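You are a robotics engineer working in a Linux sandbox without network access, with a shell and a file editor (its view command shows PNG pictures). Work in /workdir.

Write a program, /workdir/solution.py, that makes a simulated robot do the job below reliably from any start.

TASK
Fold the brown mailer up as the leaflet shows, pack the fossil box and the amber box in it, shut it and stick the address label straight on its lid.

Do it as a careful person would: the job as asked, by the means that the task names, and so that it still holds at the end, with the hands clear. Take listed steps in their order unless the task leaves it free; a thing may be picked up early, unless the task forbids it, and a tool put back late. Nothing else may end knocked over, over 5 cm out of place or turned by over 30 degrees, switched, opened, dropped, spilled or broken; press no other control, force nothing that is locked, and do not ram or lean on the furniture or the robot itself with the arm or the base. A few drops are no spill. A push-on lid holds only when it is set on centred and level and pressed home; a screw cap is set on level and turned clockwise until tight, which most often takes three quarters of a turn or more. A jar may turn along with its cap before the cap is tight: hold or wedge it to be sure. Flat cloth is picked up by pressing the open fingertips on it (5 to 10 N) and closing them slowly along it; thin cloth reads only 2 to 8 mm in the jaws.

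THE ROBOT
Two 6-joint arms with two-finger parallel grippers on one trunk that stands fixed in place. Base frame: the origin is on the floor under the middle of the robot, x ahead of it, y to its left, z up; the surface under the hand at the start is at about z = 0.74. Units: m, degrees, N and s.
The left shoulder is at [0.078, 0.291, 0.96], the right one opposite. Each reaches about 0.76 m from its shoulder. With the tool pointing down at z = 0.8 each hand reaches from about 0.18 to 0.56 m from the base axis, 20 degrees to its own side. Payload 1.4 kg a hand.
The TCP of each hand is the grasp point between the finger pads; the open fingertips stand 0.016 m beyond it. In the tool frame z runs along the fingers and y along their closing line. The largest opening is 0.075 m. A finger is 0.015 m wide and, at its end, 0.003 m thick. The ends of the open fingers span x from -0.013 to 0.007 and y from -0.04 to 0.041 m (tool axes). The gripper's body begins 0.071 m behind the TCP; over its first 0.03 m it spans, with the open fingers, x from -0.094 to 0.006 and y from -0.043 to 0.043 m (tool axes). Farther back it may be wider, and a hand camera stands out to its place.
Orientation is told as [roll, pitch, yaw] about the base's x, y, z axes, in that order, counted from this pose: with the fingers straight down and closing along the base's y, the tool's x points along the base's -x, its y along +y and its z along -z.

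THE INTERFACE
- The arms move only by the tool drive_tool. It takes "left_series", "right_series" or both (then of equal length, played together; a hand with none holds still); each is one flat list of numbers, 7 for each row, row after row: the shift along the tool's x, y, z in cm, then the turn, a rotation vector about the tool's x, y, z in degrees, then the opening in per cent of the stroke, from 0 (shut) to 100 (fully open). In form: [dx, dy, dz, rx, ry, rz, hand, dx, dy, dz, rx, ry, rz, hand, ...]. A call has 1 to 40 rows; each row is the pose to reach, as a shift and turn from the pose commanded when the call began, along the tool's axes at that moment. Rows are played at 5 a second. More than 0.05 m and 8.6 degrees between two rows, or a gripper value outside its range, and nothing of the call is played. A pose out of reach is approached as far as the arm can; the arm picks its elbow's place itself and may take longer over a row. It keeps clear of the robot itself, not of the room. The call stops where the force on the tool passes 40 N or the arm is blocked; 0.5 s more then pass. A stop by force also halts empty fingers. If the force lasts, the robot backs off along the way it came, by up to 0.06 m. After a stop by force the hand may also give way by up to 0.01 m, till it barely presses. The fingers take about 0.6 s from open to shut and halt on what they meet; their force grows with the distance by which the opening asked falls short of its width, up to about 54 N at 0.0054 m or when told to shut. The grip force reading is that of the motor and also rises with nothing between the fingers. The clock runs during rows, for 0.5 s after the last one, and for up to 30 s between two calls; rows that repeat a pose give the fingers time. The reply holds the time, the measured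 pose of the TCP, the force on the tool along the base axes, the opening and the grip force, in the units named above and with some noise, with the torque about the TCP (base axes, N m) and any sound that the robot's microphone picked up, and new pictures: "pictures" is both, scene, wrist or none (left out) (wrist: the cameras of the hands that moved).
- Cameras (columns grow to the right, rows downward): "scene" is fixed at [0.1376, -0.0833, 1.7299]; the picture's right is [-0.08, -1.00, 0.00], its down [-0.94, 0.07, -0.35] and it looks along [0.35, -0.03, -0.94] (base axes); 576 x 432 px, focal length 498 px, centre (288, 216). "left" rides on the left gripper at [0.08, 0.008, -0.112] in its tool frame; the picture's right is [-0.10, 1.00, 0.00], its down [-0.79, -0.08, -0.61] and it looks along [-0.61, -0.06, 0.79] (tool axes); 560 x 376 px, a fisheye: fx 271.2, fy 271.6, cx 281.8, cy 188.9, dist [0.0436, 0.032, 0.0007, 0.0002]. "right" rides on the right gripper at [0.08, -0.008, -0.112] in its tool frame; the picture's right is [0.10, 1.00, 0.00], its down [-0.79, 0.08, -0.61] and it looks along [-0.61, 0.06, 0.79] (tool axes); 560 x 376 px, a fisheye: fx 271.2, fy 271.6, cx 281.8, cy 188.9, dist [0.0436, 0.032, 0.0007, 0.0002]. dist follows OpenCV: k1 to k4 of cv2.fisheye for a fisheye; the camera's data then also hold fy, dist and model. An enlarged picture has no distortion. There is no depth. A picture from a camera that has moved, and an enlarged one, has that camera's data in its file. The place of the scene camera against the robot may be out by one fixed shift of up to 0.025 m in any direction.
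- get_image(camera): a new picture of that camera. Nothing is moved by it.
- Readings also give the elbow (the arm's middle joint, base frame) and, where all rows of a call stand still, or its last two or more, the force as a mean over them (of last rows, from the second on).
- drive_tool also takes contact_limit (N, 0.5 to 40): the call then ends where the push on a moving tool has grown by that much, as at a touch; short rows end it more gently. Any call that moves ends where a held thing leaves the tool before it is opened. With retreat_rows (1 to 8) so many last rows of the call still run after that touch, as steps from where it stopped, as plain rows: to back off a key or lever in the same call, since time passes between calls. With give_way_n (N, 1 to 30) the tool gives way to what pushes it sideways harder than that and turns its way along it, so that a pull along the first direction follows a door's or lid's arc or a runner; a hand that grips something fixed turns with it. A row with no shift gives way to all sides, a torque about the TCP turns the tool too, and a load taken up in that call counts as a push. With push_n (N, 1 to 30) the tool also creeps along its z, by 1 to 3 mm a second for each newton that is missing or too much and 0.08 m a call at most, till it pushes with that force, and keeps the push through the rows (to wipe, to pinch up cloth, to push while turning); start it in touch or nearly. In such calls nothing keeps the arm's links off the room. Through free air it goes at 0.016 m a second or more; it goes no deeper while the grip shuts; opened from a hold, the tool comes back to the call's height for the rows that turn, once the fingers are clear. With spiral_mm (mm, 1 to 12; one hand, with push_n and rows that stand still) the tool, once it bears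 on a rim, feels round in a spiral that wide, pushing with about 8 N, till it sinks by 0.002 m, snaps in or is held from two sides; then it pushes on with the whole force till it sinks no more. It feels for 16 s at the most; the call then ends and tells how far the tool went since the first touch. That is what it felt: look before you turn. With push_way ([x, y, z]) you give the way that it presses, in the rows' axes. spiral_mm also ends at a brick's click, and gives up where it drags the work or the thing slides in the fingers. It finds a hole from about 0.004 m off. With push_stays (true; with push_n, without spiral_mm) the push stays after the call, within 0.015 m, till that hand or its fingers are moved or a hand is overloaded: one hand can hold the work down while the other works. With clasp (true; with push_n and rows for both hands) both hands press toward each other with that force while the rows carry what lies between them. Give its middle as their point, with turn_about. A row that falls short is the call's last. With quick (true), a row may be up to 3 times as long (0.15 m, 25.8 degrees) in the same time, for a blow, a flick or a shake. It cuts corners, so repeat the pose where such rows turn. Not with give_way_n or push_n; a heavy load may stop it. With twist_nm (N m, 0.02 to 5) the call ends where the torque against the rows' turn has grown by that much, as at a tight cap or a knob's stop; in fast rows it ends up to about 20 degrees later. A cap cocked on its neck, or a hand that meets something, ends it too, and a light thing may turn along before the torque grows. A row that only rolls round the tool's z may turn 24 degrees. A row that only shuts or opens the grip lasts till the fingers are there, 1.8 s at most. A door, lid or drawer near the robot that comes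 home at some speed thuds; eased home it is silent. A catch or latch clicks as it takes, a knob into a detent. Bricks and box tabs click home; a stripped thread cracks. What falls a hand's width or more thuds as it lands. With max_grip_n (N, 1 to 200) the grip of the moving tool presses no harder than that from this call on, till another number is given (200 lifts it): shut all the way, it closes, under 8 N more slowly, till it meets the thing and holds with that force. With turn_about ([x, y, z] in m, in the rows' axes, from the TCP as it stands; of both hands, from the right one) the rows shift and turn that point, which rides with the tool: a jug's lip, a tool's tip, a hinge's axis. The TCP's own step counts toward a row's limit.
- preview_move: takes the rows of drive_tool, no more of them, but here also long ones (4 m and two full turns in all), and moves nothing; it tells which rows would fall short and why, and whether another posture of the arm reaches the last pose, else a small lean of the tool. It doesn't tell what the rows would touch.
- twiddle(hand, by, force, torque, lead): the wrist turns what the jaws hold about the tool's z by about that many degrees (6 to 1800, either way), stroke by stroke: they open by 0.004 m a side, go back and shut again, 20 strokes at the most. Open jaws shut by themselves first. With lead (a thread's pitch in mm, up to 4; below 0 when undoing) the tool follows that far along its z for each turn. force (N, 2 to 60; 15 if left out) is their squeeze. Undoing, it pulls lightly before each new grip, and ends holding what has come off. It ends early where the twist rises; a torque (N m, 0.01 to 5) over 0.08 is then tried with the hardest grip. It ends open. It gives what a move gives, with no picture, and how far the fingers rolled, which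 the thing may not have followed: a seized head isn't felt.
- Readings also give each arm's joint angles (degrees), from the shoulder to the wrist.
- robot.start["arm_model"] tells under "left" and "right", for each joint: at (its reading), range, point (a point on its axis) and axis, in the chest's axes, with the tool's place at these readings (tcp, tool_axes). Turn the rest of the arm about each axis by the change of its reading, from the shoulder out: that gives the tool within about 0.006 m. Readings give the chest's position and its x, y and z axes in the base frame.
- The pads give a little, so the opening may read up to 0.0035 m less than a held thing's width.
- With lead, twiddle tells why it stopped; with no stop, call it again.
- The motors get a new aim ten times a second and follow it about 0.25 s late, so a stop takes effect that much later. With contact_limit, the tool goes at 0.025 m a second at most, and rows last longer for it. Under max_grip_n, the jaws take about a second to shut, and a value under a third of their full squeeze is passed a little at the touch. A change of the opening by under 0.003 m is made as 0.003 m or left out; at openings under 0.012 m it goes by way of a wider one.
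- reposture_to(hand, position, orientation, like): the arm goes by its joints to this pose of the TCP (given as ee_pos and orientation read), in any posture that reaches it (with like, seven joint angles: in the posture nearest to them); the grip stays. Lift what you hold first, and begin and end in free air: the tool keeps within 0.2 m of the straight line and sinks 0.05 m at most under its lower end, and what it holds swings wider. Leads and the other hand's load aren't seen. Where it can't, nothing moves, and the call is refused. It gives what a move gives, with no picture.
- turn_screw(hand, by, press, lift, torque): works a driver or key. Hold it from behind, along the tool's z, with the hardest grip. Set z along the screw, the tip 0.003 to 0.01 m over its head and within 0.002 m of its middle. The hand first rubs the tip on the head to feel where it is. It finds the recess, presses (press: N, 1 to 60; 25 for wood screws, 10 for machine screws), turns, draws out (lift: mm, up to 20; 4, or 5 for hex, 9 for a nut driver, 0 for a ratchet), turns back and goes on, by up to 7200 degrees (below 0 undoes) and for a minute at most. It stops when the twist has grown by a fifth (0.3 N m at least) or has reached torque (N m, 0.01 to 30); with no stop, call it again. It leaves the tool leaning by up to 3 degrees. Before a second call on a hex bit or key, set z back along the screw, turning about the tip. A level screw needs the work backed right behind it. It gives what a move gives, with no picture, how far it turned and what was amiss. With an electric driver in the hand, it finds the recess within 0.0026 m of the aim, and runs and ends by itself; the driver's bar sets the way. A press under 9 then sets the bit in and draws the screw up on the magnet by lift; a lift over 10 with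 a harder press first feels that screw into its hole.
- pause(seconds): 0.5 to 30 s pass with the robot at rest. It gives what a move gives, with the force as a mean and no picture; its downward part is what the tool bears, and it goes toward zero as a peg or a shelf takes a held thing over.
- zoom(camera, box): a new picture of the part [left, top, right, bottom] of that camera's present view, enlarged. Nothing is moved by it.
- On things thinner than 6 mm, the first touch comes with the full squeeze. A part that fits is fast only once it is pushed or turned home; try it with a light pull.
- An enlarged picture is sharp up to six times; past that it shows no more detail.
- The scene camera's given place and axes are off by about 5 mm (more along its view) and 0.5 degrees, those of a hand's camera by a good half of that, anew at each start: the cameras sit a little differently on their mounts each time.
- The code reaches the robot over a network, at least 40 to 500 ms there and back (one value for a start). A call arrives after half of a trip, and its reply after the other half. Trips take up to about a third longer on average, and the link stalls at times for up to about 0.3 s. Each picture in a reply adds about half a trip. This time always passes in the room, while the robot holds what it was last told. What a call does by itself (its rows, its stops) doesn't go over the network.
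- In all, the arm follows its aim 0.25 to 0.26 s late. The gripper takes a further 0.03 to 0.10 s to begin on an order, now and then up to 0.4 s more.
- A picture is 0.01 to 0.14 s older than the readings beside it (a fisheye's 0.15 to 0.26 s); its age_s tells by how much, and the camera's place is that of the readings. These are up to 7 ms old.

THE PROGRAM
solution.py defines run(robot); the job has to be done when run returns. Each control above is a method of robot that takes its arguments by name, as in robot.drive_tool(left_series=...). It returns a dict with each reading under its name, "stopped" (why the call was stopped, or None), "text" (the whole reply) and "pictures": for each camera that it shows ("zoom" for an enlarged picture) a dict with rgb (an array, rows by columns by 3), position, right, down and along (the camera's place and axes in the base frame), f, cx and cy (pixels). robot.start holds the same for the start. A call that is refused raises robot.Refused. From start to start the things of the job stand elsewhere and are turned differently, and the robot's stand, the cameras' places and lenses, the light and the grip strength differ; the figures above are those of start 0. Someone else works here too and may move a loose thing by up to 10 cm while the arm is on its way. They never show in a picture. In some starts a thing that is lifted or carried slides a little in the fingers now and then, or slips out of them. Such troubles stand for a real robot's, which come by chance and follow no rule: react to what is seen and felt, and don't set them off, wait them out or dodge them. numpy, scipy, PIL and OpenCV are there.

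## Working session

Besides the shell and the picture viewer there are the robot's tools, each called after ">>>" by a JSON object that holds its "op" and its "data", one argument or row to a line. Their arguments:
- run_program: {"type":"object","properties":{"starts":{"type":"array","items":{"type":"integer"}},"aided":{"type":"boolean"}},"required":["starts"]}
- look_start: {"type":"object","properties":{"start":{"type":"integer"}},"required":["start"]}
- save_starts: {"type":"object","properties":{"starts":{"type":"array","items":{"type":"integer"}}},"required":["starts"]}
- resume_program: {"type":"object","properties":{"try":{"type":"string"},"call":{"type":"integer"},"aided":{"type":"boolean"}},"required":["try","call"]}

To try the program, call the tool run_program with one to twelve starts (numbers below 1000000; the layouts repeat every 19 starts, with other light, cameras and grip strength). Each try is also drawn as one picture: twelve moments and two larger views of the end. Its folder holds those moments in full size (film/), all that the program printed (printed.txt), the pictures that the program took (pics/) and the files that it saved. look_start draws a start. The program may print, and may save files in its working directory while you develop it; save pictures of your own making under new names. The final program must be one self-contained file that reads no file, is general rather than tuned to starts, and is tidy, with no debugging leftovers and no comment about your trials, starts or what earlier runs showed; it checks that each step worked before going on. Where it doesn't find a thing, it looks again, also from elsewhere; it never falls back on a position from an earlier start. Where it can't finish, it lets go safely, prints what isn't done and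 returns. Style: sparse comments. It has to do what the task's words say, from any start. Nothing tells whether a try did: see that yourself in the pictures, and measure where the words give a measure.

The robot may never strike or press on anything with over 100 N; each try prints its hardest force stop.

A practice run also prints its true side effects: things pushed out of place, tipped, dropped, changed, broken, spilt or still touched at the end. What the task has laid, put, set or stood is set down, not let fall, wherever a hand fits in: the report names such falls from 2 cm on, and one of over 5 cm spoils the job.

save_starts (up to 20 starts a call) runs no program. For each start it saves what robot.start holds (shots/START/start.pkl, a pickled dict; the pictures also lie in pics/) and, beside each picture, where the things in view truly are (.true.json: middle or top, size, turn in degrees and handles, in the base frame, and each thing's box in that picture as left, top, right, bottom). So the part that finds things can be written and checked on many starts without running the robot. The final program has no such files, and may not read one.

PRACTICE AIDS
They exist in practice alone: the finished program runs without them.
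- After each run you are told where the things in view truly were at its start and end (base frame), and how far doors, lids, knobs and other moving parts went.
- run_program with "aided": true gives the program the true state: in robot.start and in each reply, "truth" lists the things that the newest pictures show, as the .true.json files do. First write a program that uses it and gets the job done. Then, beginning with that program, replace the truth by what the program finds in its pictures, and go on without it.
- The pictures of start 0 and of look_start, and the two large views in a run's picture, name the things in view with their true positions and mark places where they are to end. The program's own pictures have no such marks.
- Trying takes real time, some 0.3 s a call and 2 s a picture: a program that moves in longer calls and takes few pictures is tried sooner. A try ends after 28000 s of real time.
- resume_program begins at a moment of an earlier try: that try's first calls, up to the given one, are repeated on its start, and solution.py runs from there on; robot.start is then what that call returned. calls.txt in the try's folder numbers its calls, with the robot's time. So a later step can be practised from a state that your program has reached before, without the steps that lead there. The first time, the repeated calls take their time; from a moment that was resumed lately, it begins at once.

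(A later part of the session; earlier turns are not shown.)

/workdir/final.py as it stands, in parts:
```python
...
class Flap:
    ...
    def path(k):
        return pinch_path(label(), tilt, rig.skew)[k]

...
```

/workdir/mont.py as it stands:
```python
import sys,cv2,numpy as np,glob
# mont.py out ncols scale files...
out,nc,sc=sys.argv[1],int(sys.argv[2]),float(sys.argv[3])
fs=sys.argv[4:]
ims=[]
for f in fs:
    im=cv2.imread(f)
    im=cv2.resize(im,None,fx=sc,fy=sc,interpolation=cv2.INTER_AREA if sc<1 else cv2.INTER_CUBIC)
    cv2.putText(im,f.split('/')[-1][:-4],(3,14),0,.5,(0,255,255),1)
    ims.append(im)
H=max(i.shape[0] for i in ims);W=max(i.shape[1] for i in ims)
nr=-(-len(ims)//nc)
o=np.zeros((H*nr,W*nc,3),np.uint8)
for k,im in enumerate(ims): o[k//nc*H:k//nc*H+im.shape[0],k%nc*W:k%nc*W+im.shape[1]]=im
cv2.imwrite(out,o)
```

>>> {"op": "run_program", "data": {
  "starts": [3009,3010,3011,3012,3013,3014,3015,3016,3017,3018,3019,3020]
}}

```text
start 3009: the program ran to its end; ended at 1394 s after 509 calls; force stops 0; side effects: none; picture: runs/115_start3009/film.png
truly, at the start (base frame, m): brown mailer middle [0.242, -0.012, 0.741], turned -76.0 degrees; fossil box middle [0.417, 0.287, 0.753], turned 159.0 degrees; brown mailer inside top [0.246, -0.011, 0.743], turned -76.0 degrees; amber box middle [0.451, 0.376, 0.753], turned 159.0 degrees; address label middle [0.383, -0.359, 0.815], turned -83.0 degrees; brown mailer left lid wing middle [0.379, 0.123, 0.741], turned to 0.0 degrees (shut 90.0, open 0.0); brown mailer left back ear middle [0.295, 0.112, 0.741], turned to 0.0 degrees (shut 90.0, open 0.0); brown mailer right back ear middle [0.348, -0.094, 0.741], turned to 0.0 degrees (shut 90.0, open 0.0); brown mailer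 right outer wall middle [0.271, -0.124, 0.741], turned to -0.0 degrees (shut 90.0, open 0.0); brown mailer right wall top middle [0.279, -0.155, 0.741], turned to 0.0 degrees (shut 90.0, open 0.0); brown mailer right inner wall middle [0.287, -0.187, 0.741], turned to 0.0 degrees (shut 90.0, open 0.0); brown mailer left inner wall middle [0.197, 0.163, 0.741], turned to 0.0 degrees (shut 90.0, open 0.0); swap tray middle [0.434, 0.332, 0.746], turned 159.0 degrees; brown mailer left wall top middle [0.205, 0.132, 0.741], turned to 0.0 degrees (shut 90.0, open 0.0); brown mailer left outer wall middle [0.213, 0.1, 0.741], turned to -0.0 degrees (shut 90.0, open 0.0); brown mailer right lid wing middle [0.427, -0.063, 0.741], turned to 0.0 degrees (shut 90.0, open 0.0)
truly, at the end (base frame, m): brown mailer middle [0.401, 0.042, 0.741], turned -61.0 degrees; address label middle [0.415, 0.024, 0.8], turned -60.0 degrees; label feeder middle [0.428, -0.354, 0.777], turned -83.0 degrees; yellow t-shirt middle [0.556, -0.525, 0.785], its own corners (two of the hem, then the upper outer ends) [[0.554, -0.588, 0.747], [0.551, -0.536, 0.746], [0.652, -0.469, 0.746], [0.473, -0.574, 0.746]], the middle of its top edge [0.58, -0.472, 0.761], 16% lying open; swap tray middle [0.434, 0.331, 0.746], turned 159.0 degrees; washing trug middle [0.56, -0.527, 0.775], turned -90.0 degrees
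truly, parts that move: brown mailer left lid wing turns from 90 (shut) to 0 (open) degrees: 0 at the start, -0.5 to 155.1 on the way, 92.8 at the end; brown mailer left back ear turns from 90 (shut) to 0 (open) degrees: 0 at the start, -22.7 to 148.7 on the way, 89.5 at the end; brown mailer right back ear turns from 90 (shut) to 0 (open) degrees: 0 at the start, -22.7 to 151.6 on the way, 89.5 at the end; brown mailer right outer wall turns from 90 (shut) to 0 (open) degrees: -0 at the start, -0 to 90.4 on the way, 89.5 at the end; brown mailer right wall top turns from 90 (shut) to 0 (open) degrees: 0 at the start, -0.2 to 99.4 on the way, 86.1 at the end; brown mailer right inner wall turns from 90 (shut) to 0 (open) degrees: 0 at the start, -4.3 to 114.2 on the way, 93.2 at the end; brown mailer left inner wall turns from 90 (shut) to 0 (open) degrees: 0 at the start, -3.2 to 112.6 on the way, 97.9 at the end; brown mailer left wall top turns from 90 (shut) to 0 (open) degrees: 0 at the start, 0 to 99.2 on the way, 81.4 at the end
The mailer is folded, packed, shut and labelled.

start 3010: the program ran to its end; ended at 1404 s after 497 calls; force stops 0; side effects: none; picture: runs/115_start3010/film.png
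truly, at the start (base frame, m): brown mailer middle [0.336, -0.003, 0.741], turned -83.0 degrees; fossil box middle [0.473, 0.338, 0.753], turned 25.0 degrees; brown mailer inside top [0.34, -0.003, 0.743], turned -83.0 degrees; amber box middle [0.513, 0.251, 0.753], turned 25.0 degrees; address label middle [0.447, -0.294, 0.815], turned -124.0 degrees; brown mailer right outer wall middle [0.35, -0.118, 0.741], turned to -0.0 degrees (shut 90.0, open 0.0); brown mailer left inner wall middle [0.314, 0.176, 0.741], turned to 0.0 degrees (shut 90.0, open 0.0); brown mailer left wall top middle [0.318, 0.144, 0.741], turned to 0.0 degrees (shut 90.0, open 0.0); brown mailer right front ear middle [0.268, -0.119, 0.741], turned to -0.0 degrees (shut 90.0, open 0.0); brown mailer right wall top middle [0.354, -0.151, 0.741], turned to 0.0 degrees (shut 90.0, open 0.0); brown mailer left outer wall middle [0.322, 0.111, 0.741], turned to -0.0 degrees (shut 90.0, open 0.0); brown mailer left back ear middle [0.405, 0.112, 0.741], turned to 0.0 degrees (shut 90.0, open 0.0); brown mailer right inner wall middle [0.358, -0.183, 0.741], turned to 0.0 degrees (shut 90.0, open 0.0); brown mailer right back ear middle [0.431, -0.099, 0.741], turned to 0.0 degrees (shut 90.0, open 0.0); brown mailer front wall middle [0.254, -0.013, 0.741], turned to 0.0 degrees (shut 90.0, open 0.0); brown mailer left front ear middle [0.242, 0.092, 0.741], turned to -0.0 degrees (shut 90.0, open 0.0)
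truly, at the end (base frame, m): brown mailer middle [0.404, 0.021, 0.741], turned -60.0 degrees; address label middle [0.421, 0.009, 0.8], turned -61.0 degrees; label feeder middle [0.484, -0.319, 0.777], turned -124.0 degrees; yellow t-shirt middle [0.606, -0.525, 0.785], its own corners (two of the hem, then the upper outer ends) [[0.604, -0.588, 0.747], [0.601, -0.536, 0.746], [0.702, -0.469, 0.746], [0.523, -0.574, 0.746]], the middle of its top edge [0.63, -0.472, 0.761], 16% lying open
truly, parts that move: brown mailer right outer wall turns from 90 (shut) to 0 (open) degrees: -0 at the start, -0 to 90.4 on the way, 89.6 at the end; brown mailer left inner wall turns from 90 (shut) to 0 (open) degrees: 0 at the start, -2.9 to 112 on the way, 98.1 at the end; brown mailer left wall top turns from 90 (shut) to 0 (open) degrees: 0 at the start, 0 to 99.1 on the way, 81.1 at the end; brown mailer right front ear turns from 90 (shut) to 0 (open) degrees: -0 at the start, -0 to 141.6 on the way, 89.5 at the end; brown mailer right wall top turns from 90 (shut) to 0 (open) degrees: 0 at the start, -0.1 to 99 on the way, 81 at the end; brown mailer left outer wall turns from 90 (shut) to 0 (open) degrees: -0 at the start, -0 to 90.5 on the way, 89.6 at the end; brown mailer left back ear turns from 90 (shut) to 0 (open) degrees: 0 at the start, -22.4 to 152.2 on the way, 89.5 at the end; brown mailer right inner wall turns from 90 (shut) to 0 (open) degrees: 0 at the start, -4.1 to 112.9 on the way, 98.2 at the end
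The mailer is folded, packed, shut and labelled.

start 3011: the program ran to its end; ended at 1408 s after 501 calls; force stops 0; side effects: none; picture: runs/115_start3011/film.png
truly, at the start (base frame, m): brown mailer middle [0.462, 0.128, 0.741], turned -85.0 degrees; fossil box middle [0.604, 0.326, 0.753], turned -169.0 degrees; brown mailer inside top [0.466, 0.129, 0.743], turned -85.0 degrees; amber box middle [0.586, 0.42, 0.753], turned -169.0 degrees; address label middle [0.502, -0.253, 0.815], turned -50.0 degrees; brown mailer right front ear middle [0.388, 0.016, 0.741], turned to -0.0 degrees (shut 90.0, open 0.0); brown mailer front wall middle [0.379, 0.122, 0.741], turned to 0.0 degrees (shut 90.0, open 0.0); brown mailer right wall top middle [0.474, -0.019, 0.741], turned to 0.0 degrees (shut 90.0, open 0.0); brown mailer right outer wall middle [0.471, 0.013, 0.741], turned to -0.0 degrees (shut 90.0, open 0.0); brown mailer right inner wall middle [0.476, -0.052, 0.741], turned to 0.0 degrees (shut 90.0, open 0.0); brown mailer left front ear middle [0.371, 0.228, 0.741], turned to -0.0 degrees (shut 90.0, open 0.0); brown mailer right back ear middle [0.552, 0.029, 0.741], turned to 0.0 degrees (shut 90.0, open 0.0); label feeder middle [0.537, -0.224, 0.777], turned -50.0 degrees; brown mailer back wall middle [0.545, 0.135, 0.741], turned to -0.0 degrees (shut 90.0, open 0.0); brown mailer left outer wall middle [0.452, 0.244, 0.741], turned to -0.0 degrees (shut 90.0, open 0.0); brown mailer left inner wall middle [0.447, 0.308, 0.741], turned to 0.0 degrees (shut 90.0, open 0.0)
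truly, at the end (base frame, m): brown mailer middle [0.424, 0.047, 0.741], turned -62.0 degrees; address label middle [0.437, 0.038, 0.8], turned -62.0 degrees
truly, parts that move: brown mailer right front ear turns from 90 (shut) to 0 (open) degrees: -0 at the start, -6.6 to 153.5 on the way, 89.5 at the end; brown mailer front wall turns from 90 (shut) to 0 (open) degrees: 0 at the start, 0 to 95.2 on the way, 89.3 at the end; brown mailer right wall top turns from 90 (shut) to 0 (open) degrees: 0 at the start, 0 to 96.7 on the way, 92.8 at the end; brown mailer right outer wall turns from 90 (shut) to 0 (open) degrees: -0 at the start, -0 to 90.5 on the way, 89.5 at the end; brown mailer right inner wall turns from 90 (shut) to 0 (open) degrees: 0 at the start, -3.7 to 112 on the way, 86.5 at the end; brown mailer left front ear turns from 90 (shut) to 0 (open) degrees: -0 at the start, -0 to 150.5 on the way, 89.5 at the end; brown mailer right back ear turns from 90 (shut) to 0 (open) degrees: 0 at the start, -17.8 to 152 on the way, 89.5 at the end; brown mailer back wall turns from 90 (shut) to 0 (open) degrees: -0 at the start, -0 to 144.1 on the way, 91.1 at the end
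The mailer is folded, packed, shut and labelled.

start 3012: the program ran to its end; ended at 1340 s after 481 calls; force stops 1, the hardest at 40 N; side effects: none; picture: runs/115_start3012/film.png
truly, at the start (base frame, m): brown mailer middle [0.338, 0.067, 0.741], turned -110.0 degrees; fossil box middle [0.455, 0.383, 0.753], turned -79.0 degrees; brown mailer inside top [0.342, 0.065, 0.743], turned -110.0 degrees; amber box middle [0.361, 0.365, 0.753], turned -79.0 degrees; address label middle [0.397, -0.241, 0.815], turned -89.0 degrees; brown mailer right wall top middle [0.288, -0.073, 0.741], turned to 0.0 degrees (shut 90.0, open 0.0); brown mailer right outer wall middle [0.299, -0.042, 0.741], turned to -0.0 degrees (shut 90.0, open 0.0); brown mailer right inner wall middle [0.277, -0.103, 0.741], turned to 0.0 degrees (shut 90.0, open 0.0); brown mailer right front ear middle [0.225, -0.005, 0.741], turned to -0.0 degrees (shut 90.0, open 0.0); brown mailer right back ear middle [0.379, -0.061, 0.741], turned to 0.0 degrees (shut 90.0, open 0.0); brown mailer front wall middle [0.26, 0.095, 0.741], turned to 0.0 degrees (shut 90.0, open 0.0); brown mailer back wall middle [0.417, 0.039, 0.741], turned to -0.0 degrees (shut 90.0, open 0.0); brown mailer right lid wing middle [0.462, -0.08, 0.741], turned to 0.0 degrees (shut 90.0, open 0.0); brown mailer left inner wall middle [0.399, 0.237, 0.741], turned to 0.0 degrees (shut 90.0, open 0.0); brown mailer left front ear middle [0.296, 0.194, 0.741], turned to -0.0 degrees (shut 90.0, open 0.0); brown mailer left wall top middle [0.388, 0.206, 0.741], turned to 0.0 degrees (shut 90.0, open 0.0)
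truly, at the end (base frame, m): brown mailer middle [0.414, 0.073, 0.741], turned -61.0 degrees; address label middle [0.43, 0.057, 0.8], turned -61.0 degrees; swap tray middle [0.408, 0.375, 0.746], turned -80.0 degrees; yellow t-shirt middle [0.556, -0.475, 0.785], its own corners (two of the hem, then the upper outer ends) [[0.554, -0.538, 0.747], [0.551, -0.486, 0.746], [0.652, -0.419, 0.746], [0.473, -0.524, 0.746]], the middle of its top edge [0.58, -0.422, 0.761], 16% lying open; washing trug middle [0.56, -0.477, 0.775], turned -90.0 degrees
truly, parts that move: brown mailer right wall top turns from 90 (shut) to 0 (open) degrees: 0 at the start, 0 to 98.9 on the way, 84.3 at the end; brown mailer right outer wall turns from 90 (shut) to 0 (open) degrees: -0 at the start, -0 to 90.4 on the way, 89.6 at the end; brown mailer right inner wall turns from 90 (shut) to 0 (open) degrees: 0 at the start, -3.6 to 112.7 on the way, 95.9 at the end; brown mailer right front ear turns from 90 (shut) to 0 (open) degrees: -0 at the start, -2.6 to 150 on the way, 89.5 at the end; brown mailer right back ear turns from 90 (shut) to 0 (open) degrees: 0 at the start, -22.2 to 151.5 on the way, 89.5 at the end; brown mailer front wall turns from 90 (shut) to 0 (open) degrees: 0 at the start, 0 to 94 on the way, 89.3 at the end; brown mailer back wall turns from 90 (shut) to 0 (open) degrees: -0 at the start, -0 to 145.8 on the way, 91.1 at the end; brown mailer right lid wing turns from 90 (shut) to 0 (open) degrees: 0 at the start, -0.5 to 153.7 on the way, 91.9 at the end
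The mailer is folded, packed, shut and labelled.

start 3013: the program ran to its end; ended at 1488 s after 484 calls; force stops 0; side effects: none; picture: runs/115_start3013/film.png
truly, at the start (base frame, m): brown mailer middle [0.329, -0.05, 0.741], turned -71.0 degrees; fossil box middle [0.481, 0.287, 0.753], turned 1.0 degrees; brown mailer inside top [0.333, -0.048, 0.743], turned -71.0 degrees; amber box middle [0.483, 0.191, 0.753], turned 1.0 degrees; address label middle [0.415, -0.375, 0.815], turned -83.0 degrees; brown mailer right outer wall middle [0.366, -0.159, 0.741], turned to -0.0 degrees (shut 90.0, open 0.0); brown mailer right wall top middle [0.376, -0.19, 0.741], turned to 0.0 degrees (shut 90.0, open 0.0); brown mailer right inner wall middle [0.387, -0.221, 0.741], turned to 0.0 degrees (shut 90.0, open 0.0); brown mailer right front ear middle [0.285, -0.176, 0.741], turned to -0.0 degrees (shut 90.0, open 0.0); brown mailer left back ear middle [0.373, 0.077, 0.741], turned to 0.0 degrees (shut 90.0, open 0.0); brown mailer left inner wall middle [0.271, 0.122, 0.741], turned to 0.0 degrees (shut 90.0, open 0.0); brown mailer right back ear middle [0.441, -0.124, 0.741], turned to 0.0 degrees (shut 90.0, open 0.0); brown mailer left wall top middle [0.282, 0.091, 0.741], turned to 0.0 degrees (shut 90.0, open 0.0); brown mailer left lid wing middle [0.456, 0.094, 0.741], turned to 0.0 degrees (shut 90.0, open 0.0); brown mailer left outer wall middle [0.292, 0.06, 0.741], turned to -0.0 degrees (shut 90.0, open 0.0); swap tray middle [0.482, 0.239, 0.746], turned 1.0 degrees
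truly, at the end (base frame, m): brown mailer middle [0.395, 0.013, 0.741], turned -62.0 degrees; address label middle [0.41, -0.004, 0.8], turned -62.0 degrees; label feeder middle [0.46, -0.37, 0.777], turned -83.0 degrees
truly, parts that move: brown mailer right outer wall turns from 90 (shut) to 0 (open) degrees: -0 at the start, -0 to 90.4 on the way, 89.6 at the end; brown mailer right wall top turns from 90 (shut) to 0 (open) degrees: 0 at the start, -0.2 to 99.2 on the way, 80.6 at the end; brown mailer right inner wall turns from 90 (shut) to 0 (open) degrees: 0 at the start, -3.1 to 113.4 on the way, 98.6 at the end; brown mailer right front ear turns from 90 (shut) to 0 (open) degrees: -0 at the start, -0 to 147 on the way, 89.5 at the end; brown mailer left back ear turns from 90 (shut) to 0 (open) degrees: 0 at the start, -22.4 to 153.8 on the way, 89.5 at the end; brown mailer left inner wall turns from 90 (shut) to 0 (open) degrees: 0 at the start, -4.5 to 108.7 on the way, 97.8 at the end; brown mailer right back ear turns from 90 (shut) to 0 (open) degrees: 0 at the start, -22.4 to 145.9 on the way, 89.5 at the end; brown mailer left wall top turns from 90 (shut) to 0 (open) degrees: 0 at the start, 0 to 98.9 on the way, 81.4 at the end
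The mailer is folded, packed, shut and labelled.

start 3014: the program ran to its end; ended at 1407 s after 525 calls; force stops 0; side effects: none; picture: runs/115_start3014/film.png
truly, at the start (base frame, m): brown mailer middle [0.475, -0.048, 0.741], turned -95.0 degrees; fossil box middle [0.562, 0.297, 0.753], turned -102.0 degrees; brown mailer inside top [0.479, -0.049, 0.743], turned -95.0 degrees; amber box middle [0.468, 0.318, 0.753], turned -102.0 degrees; address label middle [0.549, -0.262, 0.815], turned -97.0 degrees; brown mailer right front ear middle [0.384, -0.147, 0.741], turned to -0.0 degrees (shut 90.0, open 0.0); brown mailer front wall middle [0.392, -0.041, 0.741], turned to 0.0 degrees (shut 90.0, open 0.0); brown mailer right outer wall middle [0.465, -0.163, 0.741], turned to -0.0 degrees (shut 90.0, open 0.0); brown mailer right wall top middle [0.463, -0.196, 0.741], turned to 0.0 degrees (shut 90.0, open 0.0); brown mailer left front ear middle [0.402, 0.064, 0.741], turned to -0.0 degrees (shut 90.0, open 0.0); brown mailer right inner wall middle [0.46, -0.228, 0.741], turned to 0.0 degrees (shut 90.0, open 0.0); brown mailer left outer wall middle [0.484, 0.067, 0.741], turned to -0.0 degrees (shut 90.0, open 0.0); brown mailer right back ear middle [0.548, -0.161, 0.741], turned to 0.0 degrees (shut 90.0, open 0.0); brown mailer back wall middle [0.558, -0.055, 0.741], turned to -0.0 degrees (shut 90.0, open 0.0); brown mailer left wall top middle [0.487, 0.1, 0.741], turned to 0.0 degrees (shut 90.0, open 0.0); brown mailer left inner wall middle [0.49, 0.132, 0.741], turned to 0.0 degrees (shut 90.0, open 0.0)
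truly, at the end (base frame, m): brown mailer middle [0.393, 0.013, 0.741], turned -61.0 degrees; address label middle [0.41, -0.004, 0.8], turned -62.0 degrees
truly, parts that move: brown mailer right front ear turns from 90 (shut) to 0 (open) degrees: -0 at the start, -0 to 144.9 on the way, 89.5 at the end; brown mailer front wall turns from 90 (shut) to 0 (open) degrees: 0 at the start, 0 to 96.1 on the way, 89.3 at the end; brown mailer right outer wall turns from 90 (shut) to 0 (open) degrees: -0 at the start, -0 to 90.4 on the way, 89.6 at the end; brown mailer right wall top turns from 90 (shut) to 0 (open) degrees: 0 at the start, -0.2 to 99.2 on the way, 81.3 at the end; brown mailer left front ear turns from 90 (shut) to 0 (open) degrees: -0 at the start, -1.4 to 151.9 on the way, 89.5 at the end; brown mailer right inner wall turns from 90 (shut) to 0 (open) degrees: 0 at the start, -4.5 to 112.5 on the way, 97.9 at the end; brown mailer left outer wall turns from 90 (shut) to 0 (open) degrees: -0 at the start, -0 to 90.4 on the way, 89.6 at the end; brown mailer right back ear turns from 90 (shut) to 0 (open) degrees: 0 at the start, -26.3 to 148.9 on the way, 89.5 at the end
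The mailer is folded, packed, shut and labelled.

start 3015: the program ran to its end; ended at 1442 s after 477 calls; force stops 0; side effects: none; picture: runs/115_start3015/film.png
truly, at the start (base frame, m): brown mailer middle [0.353, 0.064, 0.741], turned -125.0 degrees; fossil box middle [0.448, 0.352, 0.753], turned -109.0 degrees; brown mailer inside top [0.357, 0.062, 0.743], turned -125.0 degrees; amber box middle [0.357, 0.382, 0.753], turned -109.0 degrees; address label middle [0.393, -0.28, 0.815], turned -77.0 degrees; brown mailer right outer wall middle [0.287, -0.031, 0.741], turned to -0.0 degrees (shut 90.0, open 0.0); brown mailer left front ear middle [0.346, 0.198, 0.741], turned to -0.0 degrees (shut 90.0, open 0.0); brown mailer right front ear middle [0.225, 0.024, 0.741], turned to -0.0 degrees (shut 90.0, open 0.0); brown mailer right wall top middle [0.269, -0.058, 0.741], turned to 0.0 degrees (shut 90.0, open 0.0); brown mailer right inner wall middle [0.25, -0.084, 0.741], turned to 0.0 degrees (shut 90.0, open 0.0); brown mailer right back ear middle [0.36, -0.07, 0.741], turned to 0.0 degrees (shut 90.0, open 0.0); brown mailer front wall middle [0.285, 0.112, 0.741], turned to 0.0 degrees (shut 90.0, open 0.0); swap tray middle [0.403, 0.367, 0.746], turned -109.0 degrees; brown mailer left outer wall middle [0.419, 0.159, 0.741], turned to -0.0 degrees (shut 90.0, open 0.0); brown mailer left wall top middle [0.438, 0.186, 0.741], turned to 0.0 degrees (shut 90.0, open 0.0); brown mailer left inner wall middle [0.456, 0.213, 0.741], turned to 0.0 degrees (shut 90.0, open 0.0)
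truly, at the end (base frame, m): brown mailer middle [0.397, 0.023, 0.741], turned -63.0 degrees; address label middle [0.407, 0.009, 0.8], turned -63.0 degrees; swap tray middle [0.403, 0.367, 0.746], turned -109.0 degrees; label feeder middle [0.438, -0.27, 0.777], turned -77.0 degrees
truly, parts that move: brown mailer right outer wall turns from 90 (shut) to 0 (open) degrees: -0 at the start, -0 to 90.5 on the way, 89.6 at the end; brown mailer left front ear turns from 90 (shut) to 0 (open) degrees: -0 at the start, -0 to 142.6 on the way, 89.5 at the end; brown mailer right front ear turns from 90 (shut) to 0 (open) degrees: -0 at the start, -4 to 153.3 on the way, 89.5 at the end; brown mailer right wall top turns from 90 (shut) to 0 (open) degrees: 0 at the start, 0 to 98.8 on the way, 81.6 at the end; brown mailer right inner wall turns from 90 (shut) to 0 (open) degrees: 0 at the start, -4.6 to 111.9 on the way, 97.6 at the end; brown mailer right back ear turns from 90 (shut) to 0 (open) degrees: 0 at the start, -23.7 to 144.8 on the way, 89.5 at the end; brown mailer front wall turns from 90 (shut) to 0 (open) degrees: 0 at the start, 0 to 92.7 on the way, 89.4 at the end; brown mailer left outer wall turns from 90 (shut) to 0 (open) degrees: -0 at the start, -0 to 90.4 on the way, 89.6 at the end
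The mailer is folded, packed, shut and labelled.

start 3016: the program ran to its end; ended at 1342 s after 480 calls; force stops 0; side effects: none; picture: runs/115_start3016/film.png
truly, at the start (base frame, m): brown mailer middle [0.35, -0.08, 0.741], turned -81.0 degrees; fossil box middle [0.437, 0.269, 0.753], turned -97.0 degrees; brown mailer inside top [0.354, -0.08, 0.743], turned -81.0 degrees; amber box middle [0.341, 0.281, 0.753], turned -97.0 degrees; address label middle [0.481, -0.313, 0.815], turned -114.0 degrees; swap tray middle [0.389, 0.275, 0.746], turned -97.0 degrees; brown mailer left inner wall middle [0.321, 0.098, 0.741], turned to 0.0 degrees (shut 90.0, open 0.0); brown mailer front wall middle [0.268, -0.093, 0.741], turned to 0.0 degrees (shut 90.0, open 0.0); brown mailer right front ear middle [0.286, -0.198, 0.741], turned to -0.0 degrees (shut 90.0, open 0.0); brown mailer left wall top middle [0.327, 0.066, 0.741], turned to 0.0 degrees (shut 90.0, open 0.0); brown mailer right outer wall middle [0.368, -0.194, 0.741], turned to -0.0 degrees (shut 90.0, open 0.0); brown mailer left outer wall middle [0.332, 0.034, 0.741], turned to -0.0 degrees (shut 90.0, open 0.0); brown mailer right wall top middle [0.373, -0.227, 0.741], turned to 0.0 degrees (shut 90.0, open 0.0); brown mailer back wall middle [0.433, -0.067, 0.741], turned to -0.0 degrees (shut 90.0, open 0.0); brown mailer left back ear middle [0.414, 0.038, 0.741], turned to 0.0 degrees (shut 90.0, open 0.0); brown mailer left front ear middle [0.252, 0.012, 0.741], turned to -0.0 degrees (shut 90.0, open 0.0)
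truly, at the end (base frame, m): brown mailer middle [0.401, 0.009, 0.741], turned -62.0 degrees; address label middle [0.416, -0.006, 0.8], turned -62.0 degrees; swap tray middle [0.389, 0.275, 0.746], turned -97.0 degrees
truly, parts that move: brown mailer left inner wall turns from 90 (shut) to 0 (open) degrees: 0 at the start, -3.1 to 110.4 on the way, 97.8 at the end; brown mailer front wall turns from 90 (shut) to 0 (open) degrees: 0 at the start, 0 to 96.4 on the way, 89.4 at the end; brown mailer right front ear turns from 90 (shut) to 0 (open) degrees: -0 at the start, -0 to 149.3 on the way, 89.5 at the end; brown mailer left wall top turns from 90 (shut) to 0 (open) degrees: 0 at the start, 0 to 98.5 on the way, 81.4 at the end; brown mailer right outer wall turns from 90 (shut) to 0 (open) degrees: -0 at the start, -0 to 90.5 on the way, 89.6 at the end; brown mailer left outer wall turns from 90 (shut) to 0 (open) degrees: -0 at the start, -0 to 90.4 on the way, 89.6 at the end; brown mailer right wall top turns from 90 (shut) to 0 (open) degrees: 0 at the start, -0.3 to 98.8 on the way, 81 at the end; brown mailer back wall turns from 90 (shut) to 0 (open) degrees: -0 at the start, -0 to 145.3 on the way, 91 at the end
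The mailer is folded, packed, shut and labelled.

start 3017: the program ran to its end; ended at 1330 s after 475 calls; force stops 0; side effects: none; picture: runs/115_start3017/film.png
truly, at the start (base frame, m): brown mailer middle [0.359, -0.015, 0.741], turned -81.0 degrees; fossil box middle [0.484, 0.263, 0.753], turned -87.0 degrees; brown mailer inside top [0.363, -0.015, 0.743], turned -81.0 degrees; amber box middle [0.388, 0.258, 0.753], turned -87.0 degrees; address label middle [0.444, -0.408, 0.815], turned -64.0 degrees; brown mailer left inner wall middle [0.33, 0.163, 0.741], turned to 0.0 degrees (shut 90.0, open 0.0); brown mailer left wall top middle [0.335, 0.131, 0.741], turned to 0.0 degrees (shut 90.0, open 0.0); brown mailer left outer wall middle [0.341, 0.099, 0.741], turned to -0.0 degrees (shut 90.0, open 0.0); brown mailer left back ear middle [0.423, 0.103, 0.741], turned to 0.0 degrees (shut 90.0, open 0.0); swap tray middle [0.436, 0.26, 0.746], turned -87.0 degrees; brown mailer right front ear middle [0.295, -0.133, 0.741], turned to -0.0 degrees (shut 90.0, open 0.0); brown mailer left front ear middle [0.261, 0.076, 0.741], turned to -0.0 degrees (shut 90.0, open 0.0); brown mailer right outer wall middle [0.378, -0.129, 0.741], turned to -0.0 degrees (shut 90.0, open 0.0); brown mailer right wall top middle [0.383, -0.162, 0.741], turned to 0.0 degrees (shut 90.0, open 0.0); brown mailer right inner wall middle [0.388, -0.194, 0.741], turned to 0.0 degrees (shut 90.0, open 0.0); brown mailer left lid wing middle [0.508, 0.106, 0.741], turned to 0.0 degrees (shut 90.0, open 0.0)
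truly, at the end (base frame, m): brown mailer middle [0.408, 0.023, 0.741], turned -60.0 degrees; address label middle [0.42, 0.01, 0.8], turned -60.0 degrees; label feeder middle [0.485, -0.388, 0.777], turned -64.0 degrees
truly, parts that move: brown mailer left inner wall turns from 90 (shut) to 0 (open) degrees: 0 at the start, -3 to 113.3 on the way, 97.1 at the end; brown mailer left wall top turns from 90 (shut) to 0 (open) degrees: 0 at the start, 0 to 97.9 on the way, 82.1 at the end; brown mailer left outer wall turns from 90 (shut) to 0 (open) degrees: -0 at the start, -0 to 90.6 on the way, 89.6 at the end; brown mailer left back ear turns from 90 (shut) to 0 (open) degrees: 0 at the start, -22.4 to 153.2 on the way, 89.5 at the end; brown mailer right front ear turns from 90 (shut) to 0 (open) degrees: -0 at the start, -0 to 154.3 on the way, 89.5 at the end; brown mailer left front ear turns from 90 (shut) to 0 (open) degrees: -0 at the start, -1.8 to 150.2 on the way, 89.5 at the end; brown mailer right outer wall turns from 90 (shut) to 0 (open) degrees: -0 at the start, -0 to 90.5 on the way, 89.6 at the end; brown mailer right wall top turns from 90 (shut) to 0 (open) degrees: 0 at the start, -0.1 to 99.1 on the way, 83.2 at the end
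The mailer is folded, packed, shut and labelled.

start 3018: the program ran to its end; ended at 1773 s after 607 calls; force stops 1, the hardest at 40 N; side effects: none; picture: runs/115_start3018/film.png
truly, at the start (base frame, m): brown mailer middle [0.285, -0.122, 0.741], turned -100.0 degrees; fossil box middle [0.41, 0.236, 0.753], turned 73.0 degrees; brown mailer inside top [0.289, -0.122, 0.743], turned -100.0 degrees; amber box middle [0.502, 0.208, 0.753], turned 73.0 degrees; address label middle [0.399, -0.413, 0.815], turned -62.0 degrees; brown mailer left inner wall middle [0.316, 0.056, 0.741], turned to 0.0 degrees (shut 90.0, open 0.0); brown mailer back wall middle [0.367, -0.136, 0.741], turned to -0.0 degrees (shut 90.0, open 0.0); brown mailer right back ear middle [0.347, -0.241, 0.741], turned to 0.0 degrees (shut 90.0, open 0.0); brown mailer left wall top middle [0.311, 0.024, 0.741], turned to 0.0 degrees (shut 90.0, open 0.0); brown mailer left outer wall middle [0.305, -0.008, 0.741], turned to -0.0 degrees (shut 90.0, open 0.0); brown mailer right outer wall middle [0.265, -0.236, 0.741], turned to -0.0 degrees (shut 90.0, open 0.0); brown mailer right lid wing middle [0.432, -0.245, 0.741], turned to 0.0 degrees (shut 90.0, open 0.0); brown mailer lid middle [0.448, -0.15, 0.741], turned to -0.0 degrees (shut 90.0, open 0.0); brown mailer right wall top middle [0.259, -0.268, 0.741], turned to 0.0 degrees (shut 90.0, open 0.0); brown mailer left front ear middle [0.223, -0.003, 0.741], turned to -0.0 degrees (shut 90.0, open 0.0); brown mailer left back ear middle [0.384, -0.031, 0.741], turned to 0.0 degrees (shut 90.0, open 0.0)
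truly, at the end (base frame, m): brown mailer middle [0.381, -0.001, 0.741], turned -61.0 degrees; address label middle [0.396, -0.019, 0.8], turned -60.0 degrees; label feeder middle [0.44, -0.391, 0.777], turned -62.0 degrees
truly, parts that move: brown mailer left inner wall turns from 90 (shut) to 0 (open) degrees: 0 at the start, -4.3 to 109.9 on the way, 97.1 at the end; brown mailer back wall turns from 90 (shut) to 0 (open) degrees: -0 at the start, -0 to 146.4 on the way, 91 at the end; brown mailer right back ear turns from 90 (shut) to 0 (open) degrees: 0 at the start, -24 to 172 on the way, 89.5 at the end; brown mailer left wall top turns from 90 (shut) to 0 (open) degrees: 0 at the start, 0 to 98.7 on the way, 82.1 at the end; brown mailer left outer wall turns from 90 (shut) to 0 (open) degrees: -0 at the start, -0 to 90.5 on the way, 89.6 at the end; brown mailer right outer wall turns from 90 (shut) to 0 (open) degrees: -0 at the start, -0 to 90.5 on the way, 89.6 at the end; brown mailer right lid wing turns from 90 (shut) to 0 (open) degrees: 0 at the start, -4.7 to 151.9 on the way, 90.8 at the end; brown mailer lid turns from 90 (shut) to 0 (open) degrees: -0 at the start, -6.6 to 91.5 on the way, 91.5 at the end
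moving the mailer: stopped in row 3 (left hand): the force on the tool passed its limit at 40 N (the readings are from after the stop); the commanded pose is now the measured one
packing the fossil box: the fingers hold 0.0 mm
The mailer is folded, packed, shut and labelled.

start 3019: the program ran to its end; ended at 1399 s after 512 calls; force stops 0; side effects: none; picture: runs/115_start3019/film.png
truly, at the start (base frame, m): brown mailer middle [0.281, 0.047, 0.741], turned -60.0 degrees; fossil box middle [0.377, 0.338, 0.753], turned 96.0 degrees; brown mailer inside top [0.284, 0.049, 0.743], turned -60.0 degrees; amber box middle [0.473, 0.348, 0.753], turned 96.0 degrees; address label middle [0.411, -0.274, 0.815], turned -76.0 degrees; brown mailer right front ear middle [0.263, -0.086, 0.741], turned to -0.0 degrees (shut 90.0, open 0.0); brown mailer front wall middle [0.209, 0.005, 0.741], turned to 0.0 degrees (shut 90.0, open 0.0); brown mailer right outer wall middle [0.339, -0.053, 0.741], turned to -0.0 degrees (shut 90.0, open 0.0); brown mailer right wall top middle [0.355, -0.081, 0.741], turned to 0.0 degrees (shut 90.0, open 0.0); brown mailer right inner wall middle [0.371, -0.109, 0.741], turned to 0.0 degrees (shut 90.0, open 0.0); brown mailer right back ear middle [0.405, -0.003, 0.741], turned to 0.0 degrees (shut 90.0, open 0.0); brown mailer back wall middle [0.353, 0.089, 0.741], turned to -0.0 degrees (shut 90.0, open 0.0); brown mailer left front ear middle [0.156, 0.098, 0.741], turned to -0.0 degrees (shut 90.0, open 0.0); brown mailer left outer wall middle [0.223, 0.147, 0.741], turned to -0.0 degrees (shut 90.0, open 0.0); brown mailer left back ear middle [0.299, 0.18, 0.741], turned to 0.0 degrees (shut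 90.0, open 0.0); brown mailer left wall top middle [0.206, 0.176, 0.741], turned to 0.0 degrees (shut 90.0, open 0.0)
truly, at the end (base frame, m): brown mailer middle [0.405, 0.04, 0.741], turned -62.0 degrees; address label middle [0.421, 0.024, 0.8], turned -61.0 degrees; swap tray middle [0.425, 0.343, 0.746], turned 96.0 degrees; yellow t-shirt middle [0.556, -0.525, 0.785], its own corners (two of the hem, then the upper outer ends) [[0.554, -0.588, 0.747], [0.551, -0.536, 0.746], [0.652, -0.469, 0.746], [0.473, -0.574, 0.746]], the middle of its top edge [0.58, -0.472, 0.761], 16% lying open; washing trug middle [0.56, -0.527, 0.775], turned -90.0 degrees; label feeder middle [0.455, -0.263, 0.777], turned -76.0 degrees
truly, parts that move: brown mailer right front ear turns from 90 (shut) to 0 (open) degrees: -0 at the start, -1.5 to 147 on the way, 89.5 at the end; brown mailer front wall turns from 90 (shut) to 0 (open) degrees: 0 at the start, 0 to 94.4 on the way, 89.3 at the end; brown mailer right outer wall turns from 90 (shut) to 0 (open) degrees: -0 at the start, -0 to 90.4 on the way, 89.6 at the end; brown mailer right wall top turns from 90 (shut) to 0 (open) degrees: 0 at the start, 0 to 99 on the way, 81.8 at the end; brown mailer right inner wall turns from 90 (shut) to 0 (open) degrees: 0 at the start, -4.5 to 112.5 on the way, 97.5 at the end; brown mailer right back ear turns from 90 (shut) to 0 (open) degrees: 0 at the start, -23.6 to 152.5 on the way, 89.5 at the end; brown mailer back wall turns from 90 (shut) to 0 (open) degrees: -0 at the start, -0 to 146.3 on the way, 91.1 at the end; brown mailer left front ear turns from 90 (shut) to 0 (open) degrees: -0 at the start, -0 to 149.1 on the way, 89.5 at the end
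The mailer is folded, packed, shut and labelled.

start 3020: the program ran to its end; ended at 1391 s after 492 calls; force stops 1, the hardest at 40 N; side effects: none; picture: runs/115_start3020/film.png
truly, at the start (base frame, m): brown mailer middle [0.463, -0.018, 0.741], turned -79.0 degrees; fossil box middle [0.625, 0.304, 0.753], turned -72.0 degrees; brown mailer inside top [0.467, -0.017, 0.743], turned -79.0 degrees; amber box middle [0.534, 0.275, 0.753], turned -72.0 degrees; address label middle [0.51, -0.305, 0.815], turned -104.0 degrees; brown mailer right front ear middle [0.402, -0.138, 0.741], turned to -0.0 degrees (shut 90.0, open 0.0); brown mailer front wall middle [0.381, -0.034, 0.741], turned to 0.0 degrees (shut 90.0, open 0.0); brown mailer right outer wall middle [0.484, -0.132, 0.741], turned to -0.0 degrees (shut 90.0, open 0.0); brown mailer right wall top middle [0.49, -0.164, 0.741], turned to 0.0 degrees (shut 90.0, open 0.0); brown mailer right inner wall middle [0.497, -0.196, 0.741], turned to 0.0 degrees (shut 90.0, open 0.0); brown mailer left front ear middle [0.362, 0.071, 0.741], turned to -0.0 degrees (shut 90.0, open 0.0); brown mailer right back ear middle [0.563, -0.107, 0.741], turned to 0.0 degrees (shut 90.0, open 0.0); brown mailer left outer wall middle [0.441, 0.095, 0.741], turned to -0.0 degrees (shut 90.0, open 0.0); brown mailer back wall middle [0.545, -0.002, 0.741], turned to -0.0 degrees (shut 90.0, open 0.0); label feeder middle [0.554, -0.316, 0.777], turned -104.0 degrees; brown mailer left wall top middle [0.435, 0.128, 0.741], turned to 0.0 degrees (shut 90.0, open 0.0)
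truly, at the end (base frame, m): address label middle [0.42, 0.026, 0.8], turned -60.0 degrees
truly, parts that move: brown mailer right front ear turns from 90 (shut) to 0 (open) degrees: -0 at the start, -0 to 155.3 on the way, 89.5 at the end; brown mailer front wall turns from 90 (shut) to 0 (open) degrees: 0 at the start, 0 to 94.4 on the way, 89.3 at the end; brown mailer right outer wall turns from 90 (shut) to 0 (open) degrees: -0 at the start, -0.1 to 90.4 on the way, 89.6 at the end; brown mailer right wall top turns from 90 (shut) to 0 (open) degrees: 0 at the start, -0.3 to 99.2 on the way, 86.8 at the end; brown mailer right inner wall turns from 90 (shut) to 0 (open) degrees: 0 at the start, -4.1 to 113.3 on the way, 93.4 at the end; brown mailer left front ear turns from 90 (shut) to 0 (open) degrees: -0 at the start, -2.8 to 151.5 on the way, 89.5 at the end; brown mailer right back ear turns from 90 (shut) to 0 (open) degrees: 0 at the start, -27.1 to 147.9 on the way, 89.5 at the end; brown mailer left outer wall turns from 90 (shut) to 0 (open) degrees: -0 at the start, -0 to 90.5 on the way, 89.6 at the end
The mailer is folded, packed, shut and labelled.
```

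```bash
cd /workdir; cmp solution.py final.py && cmp solution.py runs/115_start3009/solution.py && echo same; cat tmp/chk.py; python3 tmp/chk.py 115
```

```text
same
# chk.py RUN: per try, the last hand picture with both boxes, and the last enlarged scene picture
import glob,sys,cv2,numpy as np
tiles=[]
for d in sorted(d for a in sys.argv[1:] for d in glob.glob(f'runs/{a}*')):
    best=None;top=0;L=sorted(glob.glob(d+'/pics/*_left.png')+glob.glob(d+'/pics/*_right.png'),key=lambda f:int(f.split('/')[-1].split('_')[0]))
    seen=[]
    for f in L[len(L)//2:]:
        im=cv2.imread(f);h=cv2.cvtColor(im,cv2.COLOR_BGR2HSV).astype(int);blue=(abs(h[...,0]-112)<12)&(h[...,1]>130)&(h[...,2]>25);orange=(abs(h[...,0]-10)<5)&(h[...,1]>205)&(h[...,2]>45)
        orange&=cv2.dilate(blue.astype('u1'),np.ones((41,41)))>0;blue&=cv2.dilate(orange.astype('u1'),np.ones((41,41)))>0;seen.append((min(blue.sum(),orange.sum()),f,blue|orange))
    _,f,m=max(seen[-22:-7],key=lambda s:s[0]);im=cv2.imread(f);y,x=np.median(np.argwhere(m),0).astype(int);x=np.clip(x,130,430);y=np.clip(y,110,266)
    a=cv2.resize(im[y-110:y+110,x-130:x+130],(213,180));a=(255*(a/255)**.7).astype('u1')
    z=sorted(glob.glob(d+'/pics/*_zoom.png'),key=lambda f:int(f.split('/')[-1].split('_')[0]))[-1];z=cv2.imread(z);H,W=z.shape[:2];b=cv2.resize(z[H//6:H*5//6,W//5:W*4//5],(213,180),interpolation=cv2.INTER_AREA)
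    t=np.hstack([a,b]);cv2.putText(t,d.split('start')[1]+' #'+f.split('/')[-1][:3],(3,14),0,.5,(0,255,255),1);tiles.append(t)
tiles+=[0*tiles[0]]*(-len(tiles)%3);cv2.imwrite('tmp/a.png',np.vstack([np.hstack(tiles[i:i+3]) for i in range(0,len(tiles),3)]))
```

View /workdir/tmp/a.png

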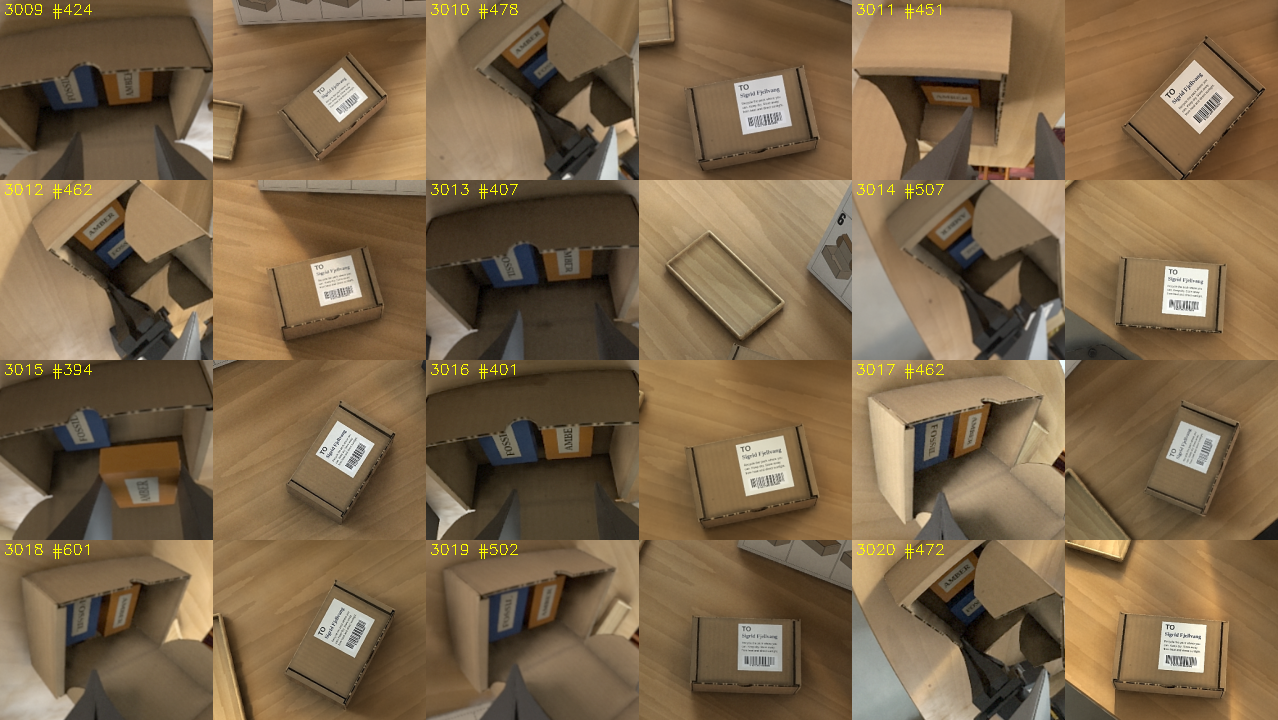

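```bash
cd /workdir; ls runs/115_start3013/pics/*.png | tail -14 | xargs -n1 basename | tr '\n' ' '; echo; ls runs/115_start3013/film; ls runs/115_start3015/pics/*_left.png | xargs -n1 basename | awk -F_ '$1>390&&$1<470' | tr '\n' ' '; echo; python3 - <<'E'
import glob,cv2,numpy as np,os
L=sorted(glob.glob('runs/115_start3018/pics/*_left.png'))
for f in L:
    h=cv2.cvtColor(cv2.imread(f),cv2.COLOR_BGR2HSV).astype(int);b=((abs(h[...,0]-112)<12)&(h[...,1]>130)&(h[...,2]>25)).sum()
    if b>1500:print(os.path.basename(f),b,end='; ')
E
```

```text
495_scene.png 496_zoom.png 498_right.png 500_right.png 502_right.png 507_zoom.png 508_right.png 510_right.png 513_left.png 521_zoom.png 522_scene.png 523_zoom.png 524_scene.png 526_left.png 
00_0s.png
01_31s.png
02_77s.png
03_139s.png
04_205s.png
05_394s.png
06_569s.png
07_849s.png
08_989s.png
09_1234s.png
10_1380s.png
11_1488s.png
394_left.png 399_left.png 405_left.png 433_left.png 441_left.png 451_left.png 457_left.png 
418_left.png 2075; 420_left.png 1699; 436_left.png 2429; 438_left.png 2105; 
```

View /workdir/runs/115_start3013/film.png

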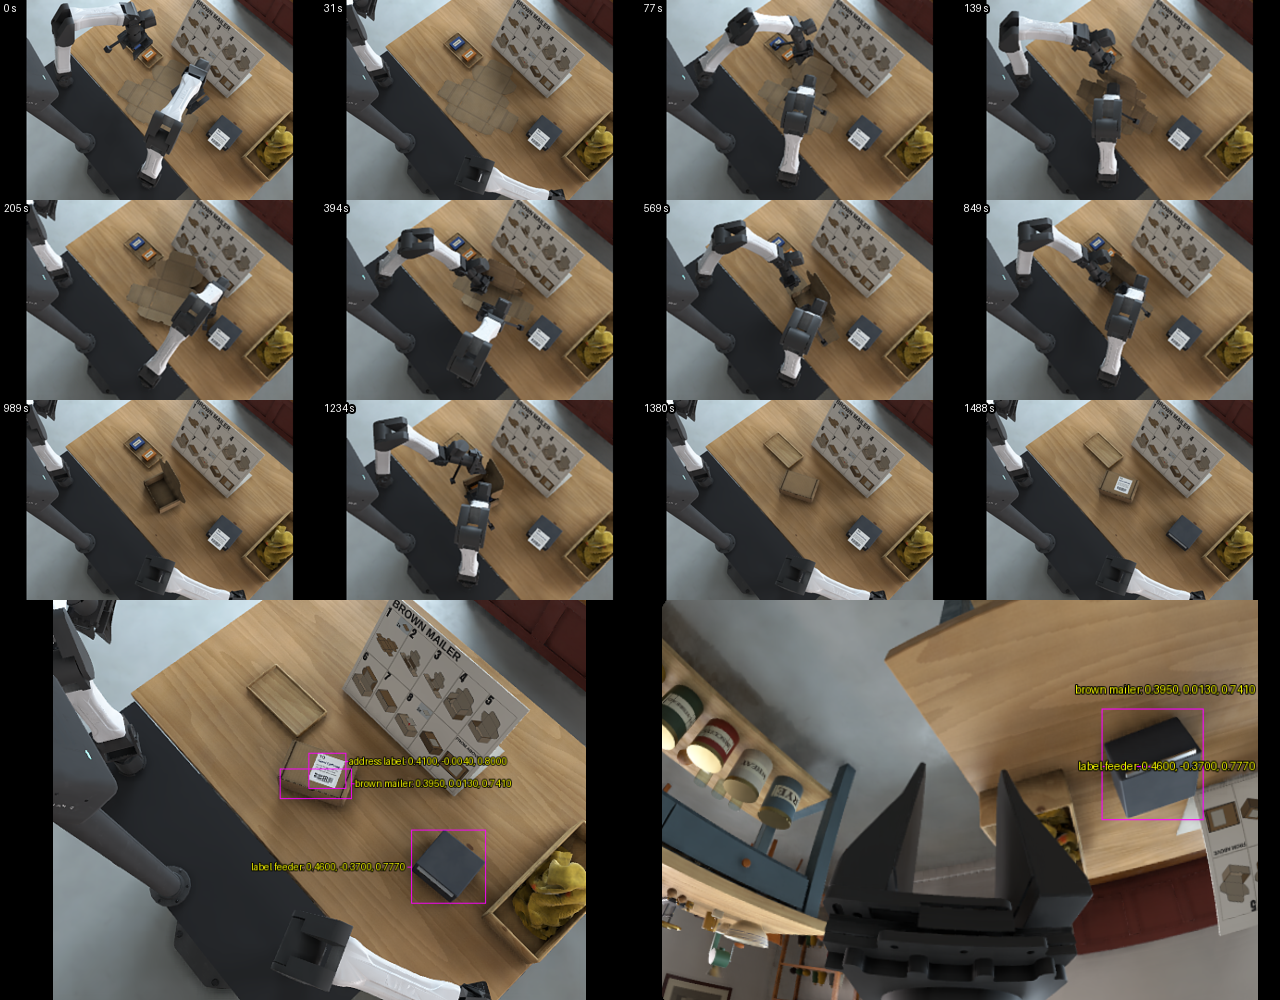

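```bash
cd /workdir; ls runs/115_start3018/pics/*.png | xargs -n1 basename | awk -F_ '$1>412&&$1<446' | tr '\n' ' '; p=runs/115_start3018/pics; q=runs/115_start3015/pics; z=$(ls $p/*_zoom.png | awk -F/ '{n=$NF+0} n>420&&n<436' | tail -2); s=$(ls $p/*_scene.png | awk -F/ '{n=$NF+0} n>420&&n<436' | tail -1); python3 mont.py tmp/a.png 4 .75 $q/399_left.png $q/457_left.png $p/420_left.png $z $s $p/438_left.png runs/115_start3013/pics/521_zoom.png; awk '$1>=378&&$1<=402' runs/115_start3018/calls.txt | tr '\n' ';'
```

```text
414_zoom.png 415_scene.png 416_zoom.png 418_left.png 420_left.png 432_zoom.png 433_scene.png 434_zoom.png 436_left.png 438_left.png 445_left.png 378 1048.3 s drive_tool;379 1054.9 s drive_tool;380 1057.4 s drive_tool;381 1059.7 s drive_tool;382 1066.0 s drive_tool;383 1066.2 s zoom;384 1067.1 s get_image;385 1067.7 s zoom;386 1074.0 s drive_tool;387 1074.2 s get_image;388 1075.8 s drive_tool;389 1076.0 s get_image;390 1078.0 s drive_tool;391 1081.5 s drive_tool;392 1083.0 s drive_tool;393 1085.3 s drive_tool;394 1091.8 s drive_tool;395 1094.5 s drive_tool;396 1094.7 s get_image;397 1098.0 s drive_tool;398 1099.5 s drive_tool;399 1102.0 s drive_tool;400 1104.5 s drive_tool;401 1104.7 s get_image;402 1108.9 s drive_tool;
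```

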